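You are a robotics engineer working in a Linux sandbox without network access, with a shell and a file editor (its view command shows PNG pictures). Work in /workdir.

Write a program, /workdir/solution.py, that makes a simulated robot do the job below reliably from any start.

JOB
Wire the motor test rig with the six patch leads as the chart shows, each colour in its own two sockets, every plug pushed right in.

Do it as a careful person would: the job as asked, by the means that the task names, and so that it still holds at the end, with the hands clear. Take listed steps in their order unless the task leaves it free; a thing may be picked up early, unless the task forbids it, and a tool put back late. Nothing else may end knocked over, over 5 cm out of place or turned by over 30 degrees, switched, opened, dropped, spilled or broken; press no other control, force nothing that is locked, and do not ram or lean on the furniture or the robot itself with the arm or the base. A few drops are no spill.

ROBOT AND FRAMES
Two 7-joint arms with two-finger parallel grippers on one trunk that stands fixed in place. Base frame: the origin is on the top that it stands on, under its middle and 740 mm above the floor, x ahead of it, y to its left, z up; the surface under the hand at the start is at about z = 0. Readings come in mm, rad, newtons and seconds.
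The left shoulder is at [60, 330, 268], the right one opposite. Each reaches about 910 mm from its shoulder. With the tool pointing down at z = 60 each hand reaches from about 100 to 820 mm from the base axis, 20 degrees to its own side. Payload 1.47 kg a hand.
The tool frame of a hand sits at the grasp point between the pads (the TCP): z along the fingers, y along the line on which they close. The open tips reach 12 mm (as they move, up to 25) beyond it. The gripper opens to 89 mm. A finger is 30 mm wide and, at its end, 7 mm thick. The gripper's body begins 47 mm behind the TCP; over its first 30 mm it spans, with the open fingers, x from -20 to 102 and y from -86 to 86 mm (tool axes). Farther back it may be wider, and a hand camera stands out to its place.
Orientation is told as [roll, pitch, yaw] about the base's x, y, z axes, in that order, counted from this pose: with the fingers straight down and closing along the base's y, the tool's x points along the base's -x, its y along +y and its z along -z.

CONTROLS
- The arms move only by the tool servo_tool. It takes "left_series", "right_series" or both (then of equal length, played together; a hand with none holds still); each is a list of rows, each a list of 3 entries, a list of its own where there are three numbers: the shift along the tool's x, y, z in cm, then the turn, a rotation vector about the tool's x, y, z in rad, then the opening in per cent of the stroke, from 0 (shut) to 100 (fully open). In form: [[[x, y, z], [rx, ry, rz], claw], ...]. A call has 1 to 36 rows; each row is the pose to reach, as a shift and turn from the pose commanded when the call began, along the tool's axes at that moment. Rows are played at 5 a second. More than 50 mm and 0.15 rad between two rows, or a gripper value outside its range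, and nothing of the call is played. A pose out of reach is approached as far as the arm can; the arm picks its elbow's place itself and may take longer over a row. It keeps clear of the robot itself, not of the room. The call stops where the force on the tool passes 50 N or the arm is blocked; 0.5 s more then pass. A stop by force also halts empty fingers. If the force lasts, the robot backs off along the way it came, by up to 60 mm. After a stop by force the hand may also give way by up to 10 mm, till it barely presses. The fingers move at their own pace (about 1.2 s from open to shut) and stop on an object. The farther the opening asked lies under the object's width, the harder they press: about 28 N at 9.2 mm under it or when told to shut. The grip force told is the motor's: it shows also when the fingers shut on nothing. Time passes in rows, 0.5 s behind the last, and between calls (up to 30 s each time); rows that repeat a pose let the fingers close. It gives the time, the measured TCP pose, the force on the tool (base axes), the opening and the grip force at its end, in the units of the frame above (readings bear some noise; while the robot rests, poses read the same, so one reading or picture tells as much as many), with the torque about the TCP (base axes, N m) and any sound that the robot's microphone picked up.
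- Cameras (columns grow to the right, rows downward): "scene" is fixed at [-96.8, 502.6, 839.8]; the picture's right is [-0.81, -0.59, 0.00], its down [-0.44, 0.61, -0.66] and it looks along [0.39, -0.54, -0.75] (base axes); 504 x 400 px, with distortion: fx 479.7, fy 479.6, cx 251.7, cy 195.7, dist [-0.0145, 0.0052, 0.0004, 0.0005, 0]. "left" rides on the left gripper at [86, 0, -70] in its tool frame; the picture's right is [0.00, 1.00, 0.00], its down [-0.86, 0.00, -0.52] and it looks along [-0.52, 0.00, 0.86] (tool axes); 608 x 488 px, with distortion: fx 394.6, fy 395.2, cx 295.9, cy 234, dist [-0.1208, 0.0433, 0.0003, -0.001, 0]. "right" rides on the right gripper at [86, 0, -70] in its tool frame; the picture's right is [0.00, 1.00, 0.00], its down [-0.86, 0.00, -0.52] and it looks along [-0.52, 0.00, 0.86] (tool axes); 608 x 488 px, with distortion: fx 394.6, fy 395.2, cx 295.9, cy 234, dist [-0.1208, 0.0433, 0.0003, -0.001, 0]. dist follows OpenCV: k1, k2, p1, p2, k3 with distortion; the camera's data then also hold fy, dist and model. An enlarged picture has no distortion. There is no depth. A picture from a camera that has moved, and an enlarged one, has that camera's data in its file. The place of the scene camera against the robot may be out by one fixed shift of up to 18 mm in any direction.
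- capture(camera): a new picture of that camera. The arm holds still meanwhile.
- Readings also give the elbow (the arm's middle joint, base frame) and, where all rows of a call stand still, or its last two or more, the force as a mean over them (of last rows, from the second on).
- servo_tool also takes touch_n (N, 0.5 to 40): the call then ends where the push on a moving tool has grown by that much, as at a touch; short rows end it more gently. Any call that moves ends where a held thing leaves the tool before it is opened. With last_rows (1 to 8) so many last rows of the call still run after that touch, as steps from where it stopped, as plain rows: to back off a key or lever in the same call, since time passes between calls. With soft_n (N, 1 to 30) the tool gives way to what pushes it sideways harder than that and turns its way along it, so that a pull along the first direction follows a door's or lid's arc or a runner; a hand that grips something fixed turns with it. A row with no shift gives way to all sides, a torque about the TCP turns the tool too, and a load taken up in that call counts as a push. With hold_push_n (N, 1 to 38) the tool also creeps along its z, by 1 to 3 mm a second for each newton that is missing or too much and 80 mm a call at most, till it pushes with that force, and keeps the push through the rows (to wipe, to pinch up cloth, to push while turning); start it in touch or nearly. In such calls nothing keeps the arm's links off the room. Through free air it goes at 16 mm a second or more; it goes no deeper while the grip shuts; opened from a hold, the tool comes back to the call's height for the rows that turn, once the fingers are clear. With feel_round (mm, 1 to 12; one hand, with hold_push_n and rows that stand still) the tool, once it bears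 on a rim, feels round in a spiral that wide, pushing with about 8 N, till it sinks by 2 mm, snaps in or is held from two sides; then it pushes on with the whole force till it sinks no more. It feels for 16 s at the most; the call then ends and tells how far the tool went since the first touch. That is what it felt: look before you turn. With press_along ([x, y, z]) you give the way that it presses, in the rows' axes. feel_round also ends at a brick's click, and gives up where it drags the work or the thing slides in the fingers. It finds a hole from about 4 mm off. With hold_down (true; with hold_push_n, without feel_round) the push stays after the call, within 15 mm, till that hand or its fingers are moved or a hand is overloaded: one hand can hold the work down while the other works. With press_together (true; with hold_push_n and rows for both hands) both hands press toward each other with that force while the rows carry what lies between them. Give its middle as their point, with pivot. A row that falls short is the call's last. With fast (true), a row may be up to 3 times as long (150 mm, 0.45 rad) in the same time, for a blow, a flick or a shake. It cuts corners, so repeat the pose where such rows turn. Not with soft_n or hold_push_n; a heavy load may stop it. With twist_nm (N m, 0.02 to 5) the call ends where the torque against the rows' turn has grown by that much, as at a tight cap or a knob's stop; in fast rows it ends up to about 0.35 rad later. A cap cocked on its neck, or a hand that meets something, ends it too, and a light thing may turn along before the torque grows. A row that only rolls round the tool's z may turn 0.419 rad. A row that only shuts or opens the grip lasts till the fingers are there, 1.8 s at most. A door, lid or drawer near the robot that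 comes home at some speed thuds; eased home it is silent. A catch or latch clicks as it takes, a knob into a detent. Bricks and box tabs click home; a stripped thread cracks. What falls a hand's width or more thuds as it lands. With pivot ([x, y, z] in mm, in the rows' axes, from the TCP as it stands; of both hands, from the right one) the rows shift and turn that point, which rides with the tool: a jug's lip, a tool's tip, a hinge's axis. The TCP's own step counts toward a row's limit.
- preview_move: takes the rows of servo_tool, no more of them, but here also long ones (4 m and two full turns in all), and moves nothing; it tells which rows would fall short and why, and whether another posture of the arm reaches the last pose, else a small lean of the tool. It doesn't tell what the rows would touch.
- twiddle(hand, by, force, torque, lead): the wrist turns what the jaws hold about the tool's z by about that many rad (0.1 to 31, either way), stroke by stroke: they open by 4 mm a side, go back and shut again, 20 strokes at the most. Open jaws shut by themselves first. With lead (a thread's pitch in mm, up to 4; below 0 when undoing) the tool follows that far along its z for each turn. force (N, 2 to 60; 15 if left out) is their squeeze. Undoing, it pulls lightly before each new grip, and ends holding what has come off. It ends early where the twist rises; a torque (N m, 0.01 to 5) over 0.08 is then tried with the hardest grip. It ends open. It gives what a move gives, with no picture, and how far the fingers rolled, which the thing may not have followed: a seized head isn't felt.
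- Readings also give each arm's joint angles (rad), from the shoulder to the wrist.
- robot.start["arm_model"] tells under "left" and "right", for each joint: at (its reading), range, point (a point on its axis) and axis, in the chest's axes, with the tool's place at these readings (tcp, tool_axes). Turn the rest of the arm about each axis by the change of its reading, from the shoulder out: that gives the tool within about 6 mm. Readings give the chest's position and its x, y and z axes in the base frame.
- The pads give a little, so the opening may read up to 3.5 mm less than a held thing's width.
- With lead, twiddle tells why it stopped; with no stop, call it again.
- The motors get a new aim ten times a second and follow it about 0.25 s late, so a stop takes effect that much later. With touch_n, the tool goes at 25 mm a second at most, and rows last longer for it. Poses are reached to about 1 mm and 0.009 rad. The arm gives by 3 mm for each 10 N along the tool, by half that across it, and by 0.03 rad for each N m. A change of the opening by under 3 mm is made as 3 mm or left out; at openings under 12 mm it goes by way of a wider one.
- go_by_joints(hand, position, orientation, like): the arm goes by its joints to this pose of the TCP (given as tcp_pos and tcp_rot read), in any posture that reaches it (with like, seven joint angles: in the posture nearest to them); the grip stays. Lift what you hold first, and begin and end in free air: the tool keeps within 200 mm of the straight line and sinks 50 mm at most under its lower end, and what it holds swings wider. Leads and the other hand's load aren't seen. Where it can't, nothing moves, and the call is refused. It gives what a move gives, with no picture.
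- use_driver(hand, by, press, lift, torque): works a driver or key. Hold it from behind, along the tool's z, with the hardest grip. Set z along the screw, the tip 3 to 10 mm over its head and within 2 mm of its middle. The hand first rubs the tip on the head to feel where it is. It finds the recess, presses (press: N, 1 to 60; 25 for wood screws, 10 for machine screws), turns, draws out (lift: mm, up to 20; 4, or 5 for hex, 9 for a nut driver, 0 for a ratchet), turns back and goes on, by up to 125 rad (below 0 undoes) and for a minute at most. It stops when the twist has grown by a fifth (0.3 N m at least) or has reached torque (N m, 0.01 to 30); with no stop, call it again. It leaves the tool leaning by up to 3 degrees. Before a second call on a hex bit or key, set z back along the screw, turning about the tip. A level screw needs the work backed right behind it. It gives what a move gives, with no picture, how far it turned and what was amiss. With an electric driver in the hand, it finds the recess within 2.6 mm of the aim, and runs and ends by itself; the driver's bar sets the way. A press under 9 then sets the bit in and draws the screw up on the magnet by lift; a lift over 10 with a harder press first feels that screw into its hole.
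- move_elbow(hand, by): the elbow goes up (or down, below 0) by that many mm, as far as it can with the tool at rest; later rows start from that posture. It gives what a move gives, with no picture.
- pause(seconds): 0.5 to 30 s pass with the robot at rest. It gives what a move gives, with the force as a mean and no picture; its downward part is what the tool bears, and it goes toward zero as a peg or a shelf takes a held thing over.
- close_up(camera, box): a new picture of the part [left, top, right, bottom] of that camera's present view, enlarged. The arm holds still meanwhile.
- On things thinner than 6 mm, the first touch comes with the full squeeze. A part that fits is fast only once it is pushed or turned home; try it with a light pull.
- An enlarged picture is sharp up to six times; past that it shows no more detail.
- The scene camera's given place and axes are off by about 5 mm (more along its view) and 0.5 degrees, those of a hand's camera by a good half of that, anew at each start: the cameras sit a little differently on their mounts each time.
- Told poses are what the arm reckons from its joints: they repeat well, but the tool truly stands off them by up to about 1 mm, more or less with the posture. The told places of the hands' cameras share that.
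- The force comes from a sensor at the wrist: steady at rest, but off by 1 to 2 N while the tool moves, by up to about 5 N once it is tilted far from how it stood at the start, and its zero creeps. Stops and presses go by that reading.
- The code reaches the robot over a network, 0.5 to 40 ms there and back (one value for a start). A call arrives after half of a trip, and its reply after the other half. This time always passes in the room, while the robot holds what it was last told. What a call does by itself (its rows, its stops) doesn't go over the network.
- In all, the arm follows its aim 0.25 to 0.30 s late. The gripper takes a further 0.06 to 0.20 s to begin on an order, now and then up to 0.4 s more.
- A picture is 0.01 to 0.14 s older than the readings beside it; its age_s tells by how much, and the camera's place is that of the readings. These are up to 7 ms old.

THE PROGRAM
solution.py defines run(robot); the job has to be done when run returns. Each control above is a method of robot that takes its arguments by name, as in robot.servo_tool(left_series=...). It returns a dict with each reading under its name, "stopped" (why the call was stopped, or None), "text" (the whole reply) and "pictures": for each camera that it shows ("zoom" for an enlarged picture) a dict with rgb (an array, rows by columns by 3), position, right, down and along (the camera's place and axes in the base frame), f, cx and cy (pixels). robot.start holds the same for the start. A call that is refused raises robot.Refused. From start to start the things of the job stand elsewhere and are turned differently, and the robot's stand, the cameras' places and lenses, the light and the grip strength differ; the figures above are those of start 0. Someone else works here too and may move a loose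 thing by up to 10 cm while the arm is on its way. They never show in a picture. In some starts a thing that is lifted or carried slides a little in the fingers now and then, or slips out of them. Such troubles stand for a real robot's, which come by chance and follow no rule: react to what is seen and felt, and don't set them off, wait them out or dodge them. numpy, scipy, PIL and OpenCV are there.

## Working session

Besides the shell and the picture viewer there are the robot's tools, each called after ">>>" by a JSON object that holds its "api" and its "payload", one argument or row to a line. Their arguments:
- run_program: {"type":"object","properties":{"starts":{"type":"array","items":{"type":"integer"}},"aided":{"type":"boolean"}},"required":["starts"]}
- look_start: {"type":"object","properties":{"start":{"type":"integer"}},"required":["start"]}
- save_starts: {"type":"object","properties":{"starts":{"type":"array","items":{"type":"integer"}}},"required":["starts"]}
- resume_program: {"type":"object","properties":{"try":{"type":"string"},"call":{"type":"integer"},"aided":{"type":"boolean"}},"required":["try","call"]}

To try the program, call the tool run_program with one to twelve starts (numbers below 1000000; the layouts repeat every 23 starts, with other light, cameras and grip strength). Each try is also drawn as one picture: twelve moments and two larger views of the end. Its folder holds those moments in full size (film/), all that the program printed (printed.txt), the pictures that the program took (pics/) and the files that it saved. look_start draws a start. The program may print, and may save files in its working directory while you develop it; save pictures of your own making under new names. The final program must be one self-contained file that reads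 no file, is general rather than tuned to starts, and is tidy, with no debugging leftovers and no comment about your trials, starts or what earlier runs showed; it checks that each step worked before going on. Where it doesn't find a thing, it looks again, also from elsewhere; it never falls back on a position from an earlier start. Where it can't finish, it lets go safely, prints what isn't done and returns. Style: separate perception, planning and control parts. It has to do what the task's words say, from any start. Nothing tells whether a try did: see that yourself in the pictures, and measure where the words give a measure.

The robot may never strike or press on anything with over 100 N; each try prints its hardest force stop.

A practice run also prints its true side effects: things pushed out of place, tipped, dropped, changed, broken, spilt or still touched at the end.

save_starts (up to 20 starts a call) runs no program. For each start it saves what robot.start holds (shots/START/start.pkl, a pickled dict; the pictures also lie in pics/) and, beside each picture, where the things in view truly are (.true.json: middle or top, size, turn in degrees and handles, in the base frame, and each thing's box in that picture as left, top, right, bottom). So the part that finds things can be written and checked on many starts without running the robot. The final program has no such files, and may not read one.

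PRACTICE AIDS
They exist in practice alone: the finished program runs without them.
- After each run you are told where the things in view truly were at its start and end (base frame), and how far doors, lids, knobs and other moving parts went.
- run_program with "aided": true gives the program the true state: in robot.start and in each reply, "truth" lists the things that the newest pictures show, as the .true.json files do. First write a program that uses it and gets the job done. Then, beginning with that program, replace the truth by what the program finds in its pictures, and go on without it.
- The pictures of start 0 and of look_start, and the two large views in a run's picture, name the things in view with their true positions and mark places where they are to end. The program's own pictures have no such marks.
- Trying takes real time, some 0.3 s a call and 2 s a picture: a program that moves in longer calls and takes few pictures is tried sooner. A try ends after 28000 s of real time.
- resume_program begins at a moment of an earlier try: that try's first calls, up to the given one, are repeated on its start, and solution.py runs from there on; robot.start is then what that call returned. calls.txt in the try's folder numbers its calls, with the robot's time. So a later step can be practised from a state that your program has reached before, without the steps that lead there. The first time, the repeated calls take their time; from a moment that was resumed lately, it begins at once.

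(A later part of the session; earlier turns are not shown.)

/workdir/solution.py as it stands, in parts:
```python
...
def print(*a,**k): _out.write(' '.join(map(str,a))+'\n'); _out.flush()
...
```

```bash
cd /workdir; cat dev/final.py; ls; ls runs | tail -20
```

```text
import glob,re,sys,ast,collections
text=''.join(open(f).read() for f in sorted(glob.glob('/workdir/src/*.py')))
text=''.join(l for l in text.splitlines(True) if not re.match(r'\s*debug\(',l))
text=re.sub(r'\n+(# ={70}\n# [A-Z])',r'\n\n\n\1',text).rstrip()+'\n'
out=sys.argv[1] if len(sys.argv)>1 else '/workdir/solution.py'
open(out,'w').write(text); tree=ast.parse(text); assert 'debug' not in text
words=collections.Counter(re.findall(r'[A-Za-z_]\w*',re.sub(r'""".*?"""|#[^\n]*','',text,flags=re.S)))
defined=set()
for n in ast.walk(tree):
    if isinstance(n,(ast.FunctionDef,ast.ClassDef)): defined.add(n.name)
    if isinstance(n,ast.Attribute) and isinstance(n.ctx,ast.Store): defined.add(n.attr)
    if isinstance(n,ast.Name) and isinstance(n.ctx,ast.Store) and n.id.isupper(): defined.add(n.id)
    if isinstance(n,ast.alias): defined.add(n.asname or n.name)
print('unused:',[d for d in sorted(defined) if words[d]<2])
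loads={n.attr for n in ast.walk(tree) if isinstance(n,ast.Attribute) and isinstance(n.ctx,ast.Load)}
print('attrs never read:',sorted({n.attr for n in ast.walk(tree) if isinstance(n,ast.Attribute) and isinstance(n.ctx,ast.Store)}-loads))
import builtins
top={n.id for s in tree.body for n in ast.walk(s) if not isinstance(s,(ast.FunctionDef,ast.ClassDef)) and isinstance(n,ast.Name) and isinstance(n.ctx,ast.Store)}|{s.name for s in tree.body if isinstance(s,(ast.FunctionDef,ast.ClassDef))}|{(n.asname or n.name) for n in ast.walk(tree) if isinstance(n,ast.alias)}|set(dir(builtins))
fs=[s for s in tree.body if isinstance(s,ast.FunctionDef)]+[f for c in tree.body if isinstance(c,ast.ClassDef) for f in c.body if isinstance(f,ast.FunctionDef)]
for f in fs:
    st={n.id for n in ast.walk(f) if isinstance(n,ast.Name) and isinstance(n.ctx,ast.Store)}|{a.arg for a in ast.walk(f) if isinstance(a,ast.arg)}|{n.name for n in ast.walk(f) if isinstance(n,(ast.FunctionDef,ast.ExceptHandler)) and n is not f and n.name}
    ld={n.id for n in ast.walk(f) if isinstance(n,ast.Name) and isinstance(n.ctx,ast.Load)}
    if u:=st-ld-{'_','self','cls'}: print('unused in',f.name,u)
    if u:=ld-st-top: print('UNDEFINED in',f.name,u)
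L=[len(l) for l in text.splitlines()]
print(len(L),'lines; over 120:',sum(x>120 for x in L),'over 130:',sum(x>130 for x in L),'max',max(L))
__pycache__
dev
pics
runs
shots
solution.py
src
src_onehand
src_v1
src_v2
src_v3
src_v4
src_v5
start0
view
037_start42
037_start44
037_start45
037_start46
038_start47
038_start49
038_start50
038_start51
038_start55
038_start56
038_start57
038_start60
038_start61
038_start62
038_start64
038_start66
039_start118
039_start49
039_start72
039_start95
```

```bash
cd /workdir; python3 dev/final.py /tmp/final.py; grep -n -A6 '^# =====' /tmp/final.py | head -120; sed -n 1,60p /tmp/final.py
```

```text
unused: ['run']
attrs never read: []
unused in telling {'points'}
unused in __init__ {'bend'}
3282 lines; over 120: 0 over 130: 0 max 120
22:# ======================================================================
23-# Geometry helpers
24:# ======================================================================
25-
26-HANDS = ("left", "right")
27-UP = np.array([0.0, 0.0, 1.0])
28-TOOL_DOWN = np.diag([-1.0, 1.0, -1.0])
29-
30-
--
151:# ======================================================================
152-# The workstation, in the rig's own frame (origin on the table under the rig's middle)
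153:# ======================================================================
154-
155-PANEL_Z, RACK_Z, BOARD_Z = 42.0, 20.0, 10.0
156-SOCKETS = {
157-    "PULSE": (-78, 154), "0 V": (-28, 154), "+12 V": (22, 154),
158-    "GROUND": (-82, 52), "SPEED": (-82, 0), "OUT B": (-82, -52), "POWER": (-32, 52), "OUT A": (-32, -52),
159-    "IN": (50, 52), "OUT": (50, -52), "PLUS": (-78, -154), "MINUS": (-18, -154),
--
202:# ======================================================================
203-# Perception: pictures
204:# ======================================================================
205-
206-def sample(image, uv):
207-    """Bilinear values of an image at pixel places of any shape."""
208-    flat = np.asarray(uv, np.float32).reshape(-1, 2)
209-    width = 1024
210-    padded = np.zeros((-(-len(flat) // width) * width, 2), np.float32)
--
270:# ======================================================================
271-# Perception: the rig's place, and what the arms and their cameras are off by
272:# ======================================================================
273-
274-def plan_view(view, low, high, z, px_per_mm):
275-    """The picture redrawn on a level plane (rows along x, columns along y), and where it shows anything."""
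276-    xs, ys = (np.arange(low[i], high[i], 1 / px_per_mm) for i in range(2))
277-    points = lifted(np.stack(np.meshgrid(xs, ys, indexing="ij"), -1), z)
278-    uv = view.project(points)
--
404:# ======================================================================
405-# Perception: the pose of a plug, from its outline
406-
407-
408:# ======================================================================
409-# A plug's frame sits where the boot meets the axis: x along the boot, z along the pin.
410-
411-BODY_RADIUS, BODY_TOP, BODY_FOOT, FACE_RADIUS = 6.0, -15.0, 9.0, 5.2
412-BODY_MIDDLE = (BODY_TOP + BODY_FOOT) / 2
413-PIN_RADIUS, PIN_TIP = 1.85, 25.0
414-BOOT_END = 16.0
--
673:# ======================================================================
674-# Perception: finding the leads
675:# ======================================================================
676-
677-COLOURS = ("red", "black", "white", "yellow", "blue", "green")
678-GREYS = ("black", "white")
679-SURE_SCORE = 0.55
680-LAMP_COLOUR = np.array([1.07, 1.0, 0.9], np.float32)
681-
--
882:# ======================================================================
883-# Perception: what lies round a plug, and which lead lies on which
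884:# ======================================================================
885-
886-def cable_maps(view, px_per_mm):
887-    """For each colour, where a lead surely is: shadows and sunlit bench are left out."""
888-    salient = lead_maps(view, px_per_mm)[0]
889-    log = log_colours(cv2.GaussianBlur(view.rgb, (0, 0), 0.8))
890-    most, least = log.max(-1), log.min(-1)
--
965:# ======================================================================
966-# Perception: the plug at the lower end of a hanging lead
967:# ======================================================================
968-
969-HANG = 165.0
970-
971-
972-def moved_parts(views):
973-    """For each of four views from one place: where it differs from most of the others."""
--
1034:# ======================================================================
1035-# Perception: the chart, a scale drawing of the rig with a dot of a lead's colour on each socket
1036:# ======================================================================
1037-
1038-CHART_LEAN, CHART_HEIGHT, CHART_HALF_WIDTH = np.radians(30.0), 265.0, 210.0
1039-DRAWING_SCALE, DRAWING_MIDDLE, DOT_RADIUS = 0.943, 159.0, 7.0
1040-
1041-
1042-class Chart:
--
1118:# ======================================================================
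1119-# Planning: the arms' kinematics and the room round them
1120:# ======================================================================
1121-
1122-CAMERA_PLACE = np.array([86.0, 0.0, -70.0])
1123-CAMERA_AXES = np.column_stack([[0, 1, 0], unit([-0.856, 0, -0.517]), unit([-0.517, 0, 0.856])])
1124-FINGER_HALF_WIDTH, FINGER_THICKNESS = 15.0, 7.0
1125-
1126-
--
1335:# ======================================================================
1336-# Planning: moves through free air, and where to look from
1337:# ======================================================================
1338-
1339-SIGHT = unit(CAMERA_AXES @ [0.0, -0.22, 1.0])
1340-JOINT_WEIGHTS = np.array([1.0, 1.0, 1.0, 1.0, 0.8, 0.8, 0.6])
1341-SAFE_MARGIN = 20.0
1342-
1343-
--
1449:# ======================================================================
1450-# Planning: how to take hold of a plug or a cable
1451-
1452-
1453:# ======================================================================
1454-# A plug is held by the upper half of its body, with the fingers slanting by up to 62 degrees to the pin.
1455-# So one that lies flat can be picked up and then stood in a socket without a change of grip.
1456-
"""Wires the motor test rig with its six patch leads, as the chart behind it shows.

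The cameras find the rig, calibrate the arms by its sockets and read the chart. Then, lead by lead, one hand lifts a
lead by one end and the other takes the plug that hangs below; each sets its plug in its socket, and the shut fingers
press it home. Every step is checked by sight or feel, and the next one is chosen by what was found.

The parts are: geometry, the workstation's model, perception, planning, control, and the job. Units are mm, rad and N.
"""
import contextlib
import copy
import functools
import itertools

import cv2
import numpy as np
from scipy import ndimage
from scipy.optimize import least_squares, minimize
from scipy.spatial import cKDTree
from scipy.spatial.transform import Rotation


# ======================================================================
# Geometry helpers
# ======================================================================

HANDS = ("left", "right")
UP = np.array([0.0, 0.0, 1.0])
TOOL_DOWN = np.diag([-1.0, 1.0, -1.0])


def other_hand(hand):
    return HANDS[hand == "left"]


def unit(v):
    v = np.asarray(v, float)
    return v / (np.linalg.norm(v, axis=-1, keepdims=True) + 1e-12)


def turn(rotvec):
    return Rotation.from_rotvec(np.reshape(rotvec, (-1, 3))).as_matrix().reshape(np.shape(rotvec) + (3,))


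def turn_between(a, b):
    """Rotation vector, in the axes of frame a, that takes frame a to frame b."""
    return Rotation.from_matrix(a.swapaxes(-1, -2) @ b).as_rotvec()


def frames_of(poses):
    """Tool frames of poses; a pose is x, y, z, roll, pitch, yaw."""
    angles = np.asarray(poses, float)[..., 3:]
    return Rotation.from_euler("xyz", angles.reshape(-1, 3)).as_matrix().reshape(angles.shape + (3,)) @ TOOL_DOWN


def pose_of(position, frame):
    angles = Rotation.from_matrix((frame @ TOOL_DOWN).reshape(-1, 3, 3)).as_euler("xyz")
    return np.concatenate([position, angles.reshape(np.shape(position))], -1)


def lean_and_twist(poses):
```

```bash
cd /workdir; python3 - <<'E'
p='dev/final.py'
s=open(p).read()
s=s.replace(r"""r'\n+(# ={70}\n# [A-Z])'""", r"""r'\n+(# ={70}\n# [A-Z][^\n]*\n# ={70}\n)'""")
open(p,'w').write(s)
E
python3 dev/final.py /tmp/final.py; grep -n -A4 -B3 'the pose of a plug, from' /tmp/final.py; grep -n -A14 'def telling' /tmp/final.py; grep -n -B8 -A8 'bend' /tmp/final.py | sed -n 1,60p
```

```text
unused: ['run']
attrs never read: []
unused in telling {'points'}
unused in __init__ {'bend'}
3276 lines; over 120: 0 over 130: 0 max 120
402-
403-
404-# ======================================================================
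405:# Perception: the pose of a plug, from its outline
406-# ======================================================================
407-# A plug's frame sits where the boot meets the axis: x along the boot, z along the pin.
408-
409-BODY_RADIUS, BODY_TOP, BODY_FOOT, FACE_RADIUS = 6.0, -15.0, 9.0, 5.2
564:    def telling(self, points, parts):
565-        """Which of the outline's points are to be relied on."""
566-        return parts != FACE
567-
568-    def colour_share(self, origins, frames):
569-        """How much of the body and boot has the plug's colour, for many poses."""
570-        points = self.INSIDE @ frames.transpose(0, 2, 1) + origins[:, None]
571-        shown = [sample(image, view.project(points)).mean(1) for view, image in zip(self.views, self.possible)]
572-        return np.mean(shown, 0)
573-
574-    def rough_scores(self, origins, frames, slack):
575-        """Mean edge strength along the outline for many poses."""
576-        total = np.zeros(len(origins))
577-        for i, view in enumerate(self.views):
578-            maps, shrink = self.edge_map(i, slack)
--
826:    def telling(self, points, parts):
827-        return (parts != FACE) & (points[..., 2] > PANEL_Z + 0.5)
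828-
829-    def fit(self, socket):
830-        def in_socket(origin, frame):
831-            return np.r_[np.cross(socket - origin, frame[:, 2]) / 1.0, frame[:2, 2] / 0.1]
832-
833-        plugs = [seated_plug(socket + proud * UP, boot)
834-                 for proud, boot in grid(range(0, 14, 2), np.arange(36) * np.pi / 18)]
835-        return self.best_of(np.array([p.origin for p in plugs]), np.array([p.frame for p in plugs]), 1.8, 5, in_socket)
836-
837-
838-class HeldPlugFitter(PlugFitter):
839-    """Fits a plug between the fingers of the tool at a pose, by what shows of it in a view from the side."""
840-
--
858:    def telling(self, points, parts):
859-        return np.isin(parts, (BODY, HEAD, FOOT, PIN)) & self.shown(points)
860-
861-    def colour_share(self, origins, frames):
862-        points = self.INSIDE @ frames.transpose(0, 2, 1) + origins[:, None]
863-        shown = self.shown(points)
864-        return ((sample(self.possible[0], self.views[0].project(points)) * shown).sum(1) + 1) / (shown.sum(1) + 1.5)
865-
866-    def fit(self, held):
867-        """The plug in the tool's axes; `held` is how it should sit there."""
868-        expected, closing = held.carried_to(self.pose), self.tool[:, 1]
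869-
870-        def between_pads(origin, frame):
871-            return np.r_[(origin - self.pose[:3]) @ closing / 0.1, frame[:, 2] @ closing / 0.005,
872-                         frame[:, 1] @ expected.boot / 0.1]
1906-        self.colour, self.others = colour, [plug for name, plug in seated.items() if name not in names]
1907-        self.names = dict(zip(HANDS, sorted(names, key=lambda name: -rig.sockets[name][1])))
1908-        self.sockets = {hand: rig.sockets[name] for hand, name in self.names.items()}
1909-        self.reaches = {}
1910-        left, right = self.sockets.values()
1911-        empty = np.reshape([rig.sockets[name][:2] for name in SOCKETS if name not in (*seated, *names)], (-1, 2))
1912-        natural = np.interp(np.linalg.norm(right - left), [105, 160], np.radians([75, 50]))
1913-        offs = wrap(YAWS - heading(right - left)), wrap(YAWS - heading(left - right))
1914:        bends = [0.6 * (np.abs(off) - natural) ** 2 + 5.0 * np.maximum(np.abs(off) - 1.75, 0) for off in offs]
1915:        for bend, name in zip(bends, self.names.values()):
1916:            bend += sum(3.0 * np.exp(-(wrap(YAWS - failed) / 0.8) ** 2) for failed in faults[name])
1917:        self.table = bends[0][:, None] + bends[1] + 0.8 * np.maximum(np.outer(*np.sin(offs)), 0)
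1918-        for i, j in np.ndindex(self.table.shape):
1919-            course = cable_course(seated_plug(left, YAWS[i]), seated_plug(right, YAWS[j]))
1920-            gaps = np.linalg.norm(course[:, None, :2] - empty, axis=-1).min(0)
1921-            self.table[i, j] += 5.0 * np.exp(-(gaps / 27) ** 2).sum()
1922-        self.table -= self.table.min()
1923-
1924-    def serve_both(self, name):
1925-        """Lets either hand serve one of the sockets."""
--
1990-    slips off where the cosine between the way there and the fingers is above `steep`."""
1991-    axis = unit(held.pin + UP)
1992-    side = unit(np.cross(axis, held.boot))
1993-    ways = unit(np.einsum("...j,...jk->...k", far_ends - routes[..., :3], frames_of(routes)) - held.boot_end)
1994-    angles, slips_off = np.arctan2(ways @ side, ways @ np.cross(side, axis)), ways @ axis > steep
1995-    for step in range(1, angles.shape[-1]):
1996-        wound = angles[..., step - 1] + wrap(angles[..., step] - angles[..., step - 1])
1997-        angles[..., step] = np.where(slips_off[..., step], angles[..., step], wound)
1998:    bends = np.where(np.abs(angles) > np.pi, np.abs(angles), np.arccos(np.clip(ways @ held.boot, -1, 1)))
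1999:    return 13.0 * np.maximum(bends - 0.7, 0)
2000-
2001-
2002-def strain_costs(routes, held, far_routes, far_held):
2003-    """The cost of stretching the cable between two plugs that ride on two tools."""
2004-    ends = carried(routes, held.boot_end[None])[..., 0, :]
2005-    far_ends = carried(far_routes, far_held.boot_end[None])[..., 0, :]
2006-    needed = (np.linalg.norm(ends - far_ends, axis=-1) + winding(routes, held, far_ends)
2007-              + winding(far_routes, far_held, ends))
```

```bash
cd /workdir/dev; ls; cat t2.py | head -40
```

```text
base.py
blk.py
cal9.pkl
calls.py
ctx.py
dbg.py
e10.py
e11.py
e12.py
e13.py
e14.py
e15.py
e16.py
e17.py
e18.py
e19.py
e2.py
e20.py
e3.py
e4.py
e5.py
e6.py
e7.py
e8.py
e9.py
ed.py
fc.py
fd.py
final.py
first.py
gb3.py
gb4.py
gb5.py
gb6.py
gb7.py
gbj.pkl
gbj.py
gbj2.py
gbj3.py
gbj4.py
gbj5.py
h2.py
hist.py
hung.pkl
kin.py
layouts.pkl
lim.py
main.py
mk.sh
mont.py
nb.py
nb2.py
old_fit_held.py
p1.py
p2.py
p3.py
pas.py
pas2.py
pas3.py
pin.py
pin2.py
r1.py
r2.py
rec.py
replay.py
rigs.pkl
seqs.pkl
sf.py
sf2.py
show.py
show.sh
srv.pkl
srv.py
stops.py
t.py
t2.py
t3.py
t4.py
taut.py
taut2.py
ten.py
tr.py
u.py
wd.py
x.py
y.py
from dbg import *
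import time
rng=np.random.default_rng(0)
for xy in LAYOUTS:
    for holder in HANDS:
        room=plain_room(xy); hand=other_hand(holder)
        poses=pose_with(np.zeros(3),top_place(holder),UPRIGHT[::3,3:])
        j,n=room.kinematics[holder].postures(poses,room.joints[holder]); c=posture_costs(room,holder,j)+0.2*j[:,6]**2+rng.uniform(0,2,len(j)); k=c.argmin()
        room.joints[holder]=j[k]; pose=poses[n[k]]
        plug=seated_plug(top_place(holder)-rng.uniform(100,160)*UP+rng.normal(size=3)*15,0.)
        pts=plug.middle+rng.normal(size=(50,3))*8-60*UP
        t=time.time(); p=plan_shedding(room,holder,pose,plug,pts)
        out=''
        if p:
            r2=room.with_posture(hand,p[0].postures[-1]).with_posture(holder,p[1].postures[-1]); place=p[0].route[-1][:3]
            racks=[room.rig.to_base([[35 + x, y, RACK_Z], [35 - x, y, RACK_Z]]) for y in (304, -304) for x in (60, -60)][::int(side_of(hand))]
            out=[ (lambda c: c and round(c.cost,1))(cheapest(carries_on(r2,hand,p[0].route[-1],Line(lay_corners(place,*e))))) for e in racks]
        print(xy,holder,p and (round(p[0].cost,1),round(p[1].cost,1),p[0].route[0]),out,round(time.time()-t,1))
```

```bash
cd /workdir; cp -r src src_v6; python3 dev/final.py; python3 -c "import solution; print('ok')"; md5sum solution.py; cd dev; timeout 300 python3 t2.py 2>&1 | tail -5; cd ..; md5sum solution.py
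```

```text
unused: ['run']
attrs never read: []
unused in telling {'points'}
unused in __init__ {'bend'}
3276 lines; over 120: 0 over 130: 0 max 120
ok
efd3d2343db3f1b2fcae9a807e5e5a4a  solution.py
(330, -215) right (np.float64(0.3), np.float64(0.0), array([341.58, -15.26, 285.85,   0.  ,  -1.4 ,  -1.57])) [np.float64(0.0), np.float64(0.0), None, None] 1.1
(280, -265) left (np.float64(0.3), np.float64(0.0), array([355.64,  10.71, 270.15,  -0.  ,  -1.4 ,   1.57])) [np.float64(0.6), np.float64(0.0), np.float64(0.0), np.float64(1.3)] 1.3
(280, -265) right (np.float64(0.3), np.float64(0.0), array([350.3 , -23.1 , 260.31,   0.  ,  -1.4 ,  -1.57])) [np.float64(0.0), np.float64(0.0), None, None] 1.5
(330, -315) left (np.float64(0.8), np.float64(0.0), array([345.26,  28.08, 280.48,  -0.  ,  -1.4 ,   1.57])) [np.float64(0.3), np.float64(0.1), np.float64(0.1), np.float64(0.1)] 1.7
(330, -315) right (np.float64(0.3), np.float64(0.0), array([344.2 , -30.3 , 263.61,   0.  ,  -1.4 ,  -1.57])) [np.float64(0.0), np.float64(0.0), None, None] 1.0
efd3d2343db3f1b2fcae9a807e5e5a4a  solution.py
```

>>> {"api": "run_program", "payload": {
  "starts": [138,152,148]
}}

```text
start 138: the program ran to its end; ended at 2536 s after 1570 calls; force stops 1, the hardest at 50 N; side effects: none; picture: runs/040_start138/film.png
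truly, at the start (base frame, mm): red patch lead middle [272.0, 312.0, 24.0]; red banana plug middle [175.0, 304.0, 9.0], turned 41.0 degrees; red banana plug middle [373.0, 315.0, 26.0], turned -178.0 degrees; black patch lead middle [406.0, 225.0, 17.0]; black banana plug middle [314.0, 255.0, 26.0], turned -5.0 degrees; black banana plug middle [472.0, 203.0, 6.0], turned -103.0 degrees; white patch lead middle [330.0, 285.0, 24.0]; white banana plug middle [230.0, 289.0, 24.0], turned 0.0 degrees; white banana plug middle [430.0, 289.0, 24.0], turned 180.0 degrees; yellow patch lead middle [330.0, -323.0, 24.0]; yellow banana plug middle [230.0, -319.0, 24.0], turned 0.0 degrees; yellow banana plug middle [430.0, -319.0, 24.0], turned 180.0 degrees; blue patch lead middle [356.0, -329.0, 26.0]; blue banana plug middle [304.0, -309.0, 26.0], turned 50.0 degrees; blue banana plug middle [351.0, -294.0, 26.0], turned -32.0 degrees; green patch lead middle [391.0, -347.0, 29.0]
truly, at the end (base frame, mm): red patch lead middle [368.0, 89.0, 68.0]; red banana plug middle [380.0, 41.0, 46.0], turned 91.0 degrees; red banana plug middle [356.0, 138.0, 46.0], turned -17.0 degrees; black patch lead middle [259.0, 86.0, 53.0]; black banana plug middle [300.0, 136.0, 46.0], turned -126.0 degrees; black banana plug middle [246.0, 40.0, 46.0], turned 115.0 degrees; white patch lead middle [210.0, 57.0, 52.0]; white banana plug middle [244.0, -14.0, 46.0], turned 160.0 degrees; white banana plug middle [249.0, 136.0, 46.0], turned -135.0 degrees; yellow patch lead middle [342.0, 3.0, 47.0]; yellow banana plug middle [302.0, 38.0, 46.0], turned 13.0 degrees; yellow banana plug middle [381.0, -63.0, 46.0], turned 74.0 degrees; blue patch lead middle [261.0, -121.0, 51.0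]; blue banana plug middle [248.0, -170.0, 46.0], turned -172.0 degrees; blue banana plug middle [294.0, -67.0, 46.0], turned 177.0 degrees; green patch lead middle [262.0, -124.0, 50.0]
Setback: the pin didn't go into the socket
Setback: the pin didn't go into the socket
Setback: there is no plug in OUT
Setback: the yellow plug is not home in POWER
Setback: the yellow plug is not home in POWER
Setback: no way to take the hanging black plug
Setback: no way to take the hanging black plug
Setback: no way to take the hanging black plug
Setback: no way to take the hanging black plug
Setback: no way to take the hanging black plug
Setback: no way to take the hanging black plug
Setback: the pin didn't go into the socket
All six leads are plugged in as the chart shows.

start 152: the program ran to its end; ended at 3121 s after 1951 calls; force stops 4, the hardest at 50 N; side effects: none; picture: runs/040_start152/film.png
truly, at the start (base frame, mm): red patch lead middle [306.0, 3.0, 31.0]; red banana plug middle [297.0, 4.0, 32.0], turned 160.0 degrees; red banana plug middle [337.0, 33.0, 26.0], turned -150.0 degrees; black patch lead middle [218.0, -88.0, 3.0]; black banana plug middle [128.0, -92.0, 12.0], turned 49.0 degrees; black banana plug middle [317.0, -84.0, 15.0], turned -171.0 degrees; white patch lead middle [330.0, -15.0, 24.0]; white banana plug middle [230.0, -11.0, 24.0], turned 0.0 degrees; white banana plug middle [430.0, -11.0, 24.0], turned 180.0 degrees; yellow patch lead middle [330.0, -623.0, 24.0]; yellow banana plug middle [230.0, -619.0, 24.0], turned 0.0 degrees; yellow banana plug middle [430.0, -619.0, 24.0], turned 180.0 degrees; blue patch lead middle [122.0, -599.0, 11.0]; blue banana plug middle [44.0, -614.0, 10.0], turned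 -146.0 degrees; blue banana plug middle [218.0, -588.0, 25.0], turned -171.0 degrees; green patch lead middle [226.0, -669.0, 21.0]
truly, at the end (base frame, mm): red patch lead middle [77.0, -638.0, 13.0]; red banana plug middle [8.0, -627.0, 7.0], turned -37.0 degrees; red banana plug middle [115.0, -600.0, 8.0], turned -121.0 degrees; black patch lead middle [284.0, -214.0, 46.0]; black banana plug middle [251.0, -265.0, 46.0], turned -29.0 degrees; black banana plug middle [304.0, -165.0, 46.0], turned -64.0 degrees; white patch lead middle [288.0, -228.0, 54.0]; white banana plug middle [250.0, -312.0, 46.0], turned 61.0 degrees; white banana plug middle [256.0, -162.0, 46.0], turned -7.0 degrees; yellow patch lead middle [367.0, -292.0, 52.0]; yellow banana plug middle [381.0, -363.0, 46.0], turned 69.0 degrees; yellow banana plug middle [301.0, -266.0, 46.0], turned -44.0 degrees; blue patch lead middle [291.0, -411.0, 56.0]; blue banana plug middle [300.0, -371.0, 46.0], turned -64.0 degrees; blue banana plug middle [250.0, -465.0, 46.0], turned 116.0 degrees; green patch lead middle [279.0, -418.0, 52.0]
Setback: the red plug is not home in IN
Setback: the red plug is not home in IN
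Setback: the red plug is not home in IN
Setback: the red plug is not home in IN
Setback: the red plug is not home in IN
Setback: the red plug is not home in IN
Setback: the red plug is not home in IN
Setback: the red plug is not home in IN
Setback: something stops the fingers 10 mm too high
Setback: the left arm has no way to the plug
Not plugged in: red in +12 V, red in IN

start 148: the program ran to its end; ended at 2646 s after 1620 calls; force stops 3, the hardest at 50 N; side effects: none; picture: runs/040_start148/film.png
truly, at the start (base frame, mm): red patch lead middle [406.0, 243.0, 18.0]; red banana plug middle [305.0, 238.0, 26.0], turned 1.0 degrees; red banana plug middle [475.0, 233.0, 5.0], turned 55.0 degrees; black patch lead middle [321.0, 126.0, 18.0]; black banana plug middle [258.0, 161.0, 26.0], turned -141.0 degrees; black banana plug middle [420.0, 109.0, 6.0], turned -166.0 degrees; white patch lead middle [226.0, 162.0, 29.0]; white banana plug middle [145.0, 169.0, 18.0], turned -95.0 degrees; white banana plug middle [326.0, 174.0, 27.0], turned -173.0 degrees; yellow patch lead middle [365.0, -396.0, 23.0]; yellow banana plug middle [280.0, -449.0, 26.0], turned 32.0 degrees; yellow banana plug middle [430.0, -367.0, 6.0], turned 96.0 degrees; blue patch lead middle [301.0, -407.0, 34.0]; blue banana plug middle [207.0, -404.0, 26.0], turned 18.0 degrees; blue banana plug middle [386.0, -423.0, 29.0], turned -96.0 degrees; green patch lead middle [339.0, -471.0, 27.0]
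truly, at the end (base frame, mm): red patch lead middle [349.0, 15.0, 46.0]; red banana plug middle [333.0, -61.0, 46.0], turned 34.0 degrees; red banana plug middle [306.0, 38.0, 46.0], turned -17.0 degrees; black patch lead middle [224.0, 9.0, 47.0]; black banana plug middle [249.0, 41.0, 46.0], turned 150.0 degrees; black banana plug middle [197.0, -59.0, 46.0], turned 105.0 degrees; white patch lead middle [227.0, -39.0, 48.0]; white banana plug middle [203.0, 35.0, 46.0], turned -77.0 degrees; white banana plug middle [201.0, -113.0, 46.0], turned 28.0 degrees; yellow patch lead middle [286.0, -94.0, 53.0]; yellow banana plug middle [331.0, -163.0, 46.0], turned 71.0 degrees; yellow banana plug middle [251.0, -60.0, 46.0], turned 45.0 degrees; blue patch lead middle [201.0, -203.0, 50.0]; blue banana plug middle [201.0, -265.0, 46.0], turned 104.0 degrees; blue banana plug middle [245.0, -170.0, 46.0], turned -136.0 degrees; green patch lead middle [227.0, -210.0, 60.0]
Setback: the pin didn't go into the socket
Setback: the pin didn't go into the socket
Setback: there is no plug in +12 V
Setback: the right hand fell 225 mm and 0.34 rad short: stopped in row 3 (right hand): the held thing left the tool; the commanded pose is now the measured one
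Setback: the yellow plug is not home in POWER
Setback: the black plug is not home in 0 V
Setback: the black plug is not home in 0 V
Setback: no way to take the white lead
All six leads are plugged in as the chart shows.
```

View /workdir/runs/040_start152/film.png

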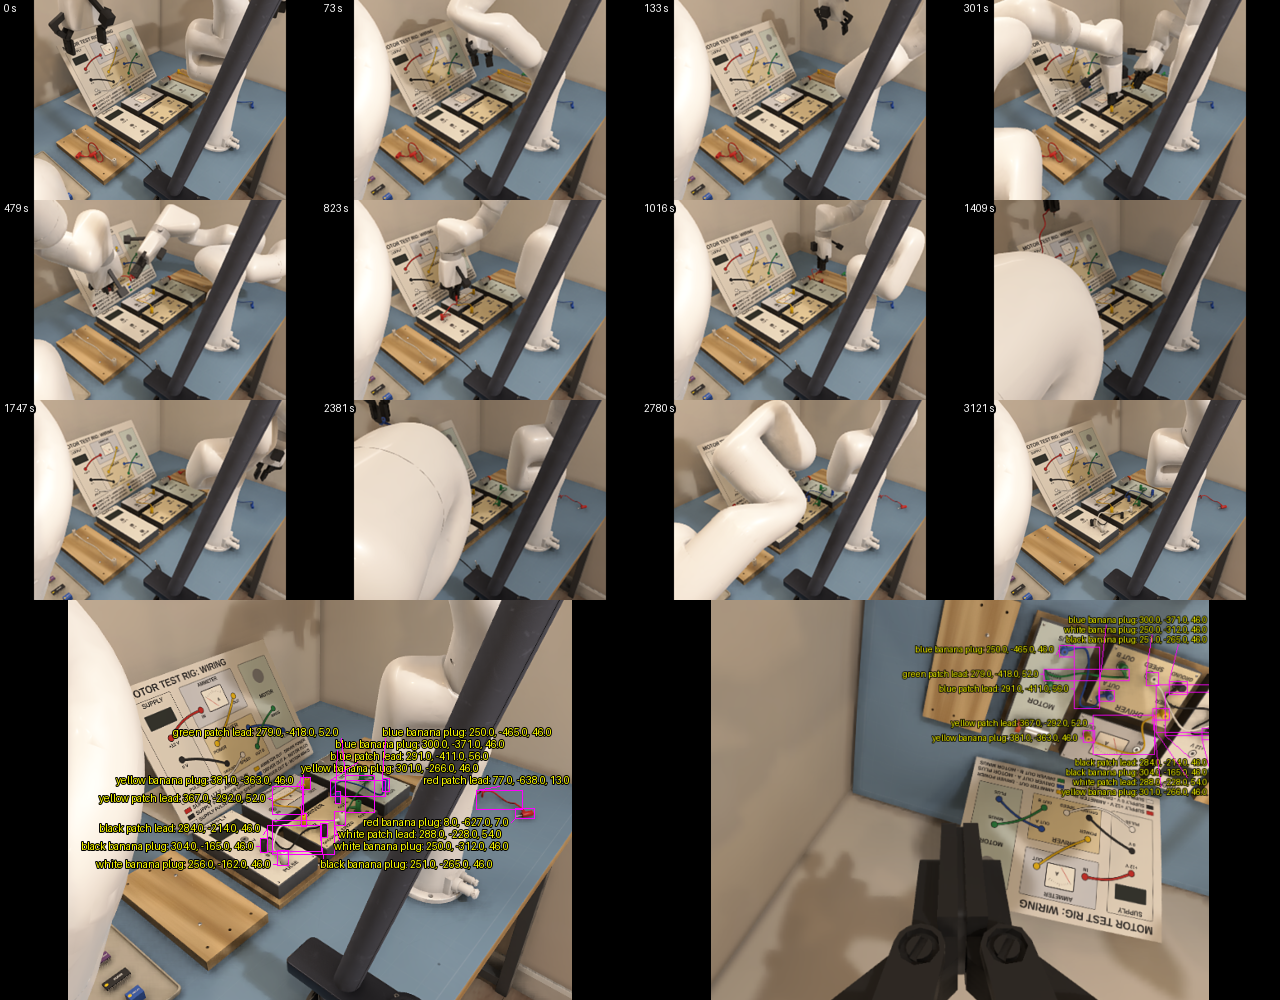

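```bash
cd /workdir; ls runs/040_start152 | head; ls runs/040_start152/pics | wc -l; head -c 1500 runs/040_start152/calls.txt; cat dev/calls.py; grep -n "^def \|^class \|^    def " solution.py | sed -n '/class Job/,$p'; wc -l src/*
```

```text
calls.txt
film
film.png
pics
printed.txt
solution.py
484
1 2.8 s go_by_joints
2 4.3 s go_by_joints
3 5.3 s pause
4 5.4 s capture
5 8.9 s go_by_joints
6 10.7 s go_by_joints
7 12.3 s go_by_joints
8 13.3 s pause
9 13.4 s capture
10 16.5 s go_by_joints
11 17.5 s pause
12 17.5 s capture
13 21.0 s go_by_joints
14 23.0 s go_by_joints
15 24.1 s pause
16 24.1 s capture
17 27.4 s go_by_joints
18 29.0 s go_by_joints
19 30.0 s pause
20 30.0 s capture
21 32.9 s go_by_joints
22 35.3 s go_by_joints
23 36.4 s pause
24 36.4 s capture
25 39.6 s go_by_joints
26 40.6 s pause
27 40.6 s capture
28 45.6 s go_by_joints
29 48.8 s go_by_joints
30 49.8 s pause
31 49.8 s capture
32 52.8 s go_by_joints
33 55.3 s go_by_joints
34 56.3 s pause
35 56.4 s capture
36 59.7 s go_by_joints
37 61.5 s go_by_joints
38 62.5 s pause
39 62.6 s capture
40 66.1 s go_by_joints
41 68.2 s go_by_joints
42 69.3 s pause
43 69.3 s capture
44 72.7 s go_by_joints
45 74.3 s go_by_joints
46 75.3 s pause
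47 75.4 s capture
48 78.9 s go_by_joints
49 81.4 s go_by_joints
50 83.0 s go_by_joints
51 84.5 s go_by_joints
52 85.6 s pause
53 85.6 s capture
54 88.1 s go_by_joints
55 89.2 s pause
56 89.2 s capture
57 97.5 s go_by_joints
58 98.7 s go_by_joints
59 99.7 s pause
60 99.7 s capture
61 103.3 s go_by_joints
62 104.4 s pause
63 104.4 s close_up
64 108.8 s close_up
65 111.0 s close_up
66 113.3 s close_up
67 116.0 s close_up
68 122.6 s close_up
69 127.3 s close_up
70 132.5 s close_up
71 135.9 s close_up
72 138.3 s close_up
73 141.2 s close_up
74 146.0 s close_up
75 147.8 s close_up
76 150.8 s climport sys,re,pickle
import numpy as np
np.set_printoptions(precision=1,suppress=True,linewidth=200)
log=pickle.load(open(f'/workdir/runs/{sys.argv[1]}/log.pkl','rb')); lo,hi=map(int,sys.argv[2:4]); hs=sys.argv[4:] 
for i,(n,kw,o) in list(enumerate(log))[lo:hi+1]:
    if isinstance(o,str): print(i,n,'REF',np.array(kw.get('position',0)),np.array(kw.get('like',0))); continue
    s=f'{i} {n[:5]} '
    for h in hs or [h for h in('left','right') if h+'_series' in kw or kw.get('hand')==h]:
        if h+'_tcp_pos' in o:
            s+=f" {h[0]} {np.array(o[h+'_tcp_pos'])} {np.array(o[h+'_tcp_rot'])} F{np.array(o[h+'_ft_force']).round()} o{o[h+'_opening']}"
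            if h+'_series' in kw: s+=f" n{len(kw[h+'_series'])} d{10*np.array(kw[h+'_series'][-1][0])}"
            if n=='go_by_joints': s+=f" q{np.array(o[h+'_joint angles'])}"
    print(s,(o.get('stopped') or '')[28:90])
2835:class Job:
2838:    def __init__(self, cell, wiring):
2849:    def plugs(self):
2852:    def colour_of(self, name):
2855:    def partner_of(self, name):
2858:    def loose_colours(self):
2863:    def next_colour(self, fresh):
2881:    def best_hand(self, place, plan):
2891:    def with_failures(self, plug, poses, costs):
2903:    def lift_by_plug(self, plug, clutter, far_end):
2913:    def lift_by_pinch(self, plug, clutter, far_end):
2928:    def begin(self, colour):
2935:    def grasp(self, lift):
2943:    def awkwardness(self, plug):
2946:    def pick_up(self, colour):
2968:    def pull_out(self, name):
2993:    def carry_on(self, hand, corners):
3002:    def hold_up(self, hand):
3016:    def lay_down(self, hand, colour):
3028:    def shed(self, holder, plug, colour, points):
3043:    def catch_far_end(self, holder):
3068:    def bring_in(self):
3085:    def set_in(self, hand, held, yaw):
3097:    def set_second_in(self, hand):
3110:    def put_down(self):
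3125:    def go_on_in_the_air(self):
3142:    def note_fault(self, name, boot):
3156:    def give_up_on(self, name):
3162:    def press_on(self, name):
3179:    def press_home(self, name):
3188:    def check(self, name):
3201:    def step(self):
3225:    def recover(self):
3236:    def wire(self):
3245:    def finish(self):
3257:def set_up(robot):
3270:def run(robot):
   147 src/a_head.py
    50 src/a_station.py
    68 src/b_view.py
   133 src/c_rig.py
   267 src/d_plug.py
   209 src/e_leads.py
    82 src/e_tangle.py
    68 src/e_zhang.py
    83 src/f_chart.py
   216 src/g_arm.py
   114 src/h_moves.py
   197 src/i_grasp.py
   225 src/j_carry.py
   282 src/j_pair.py
   135 src/k_control.py
   131 src/l_cell.py
   141 src/m_lookout.py
   258 src/n_handwork.py
   480 src/o_job.py
  3286 total
```

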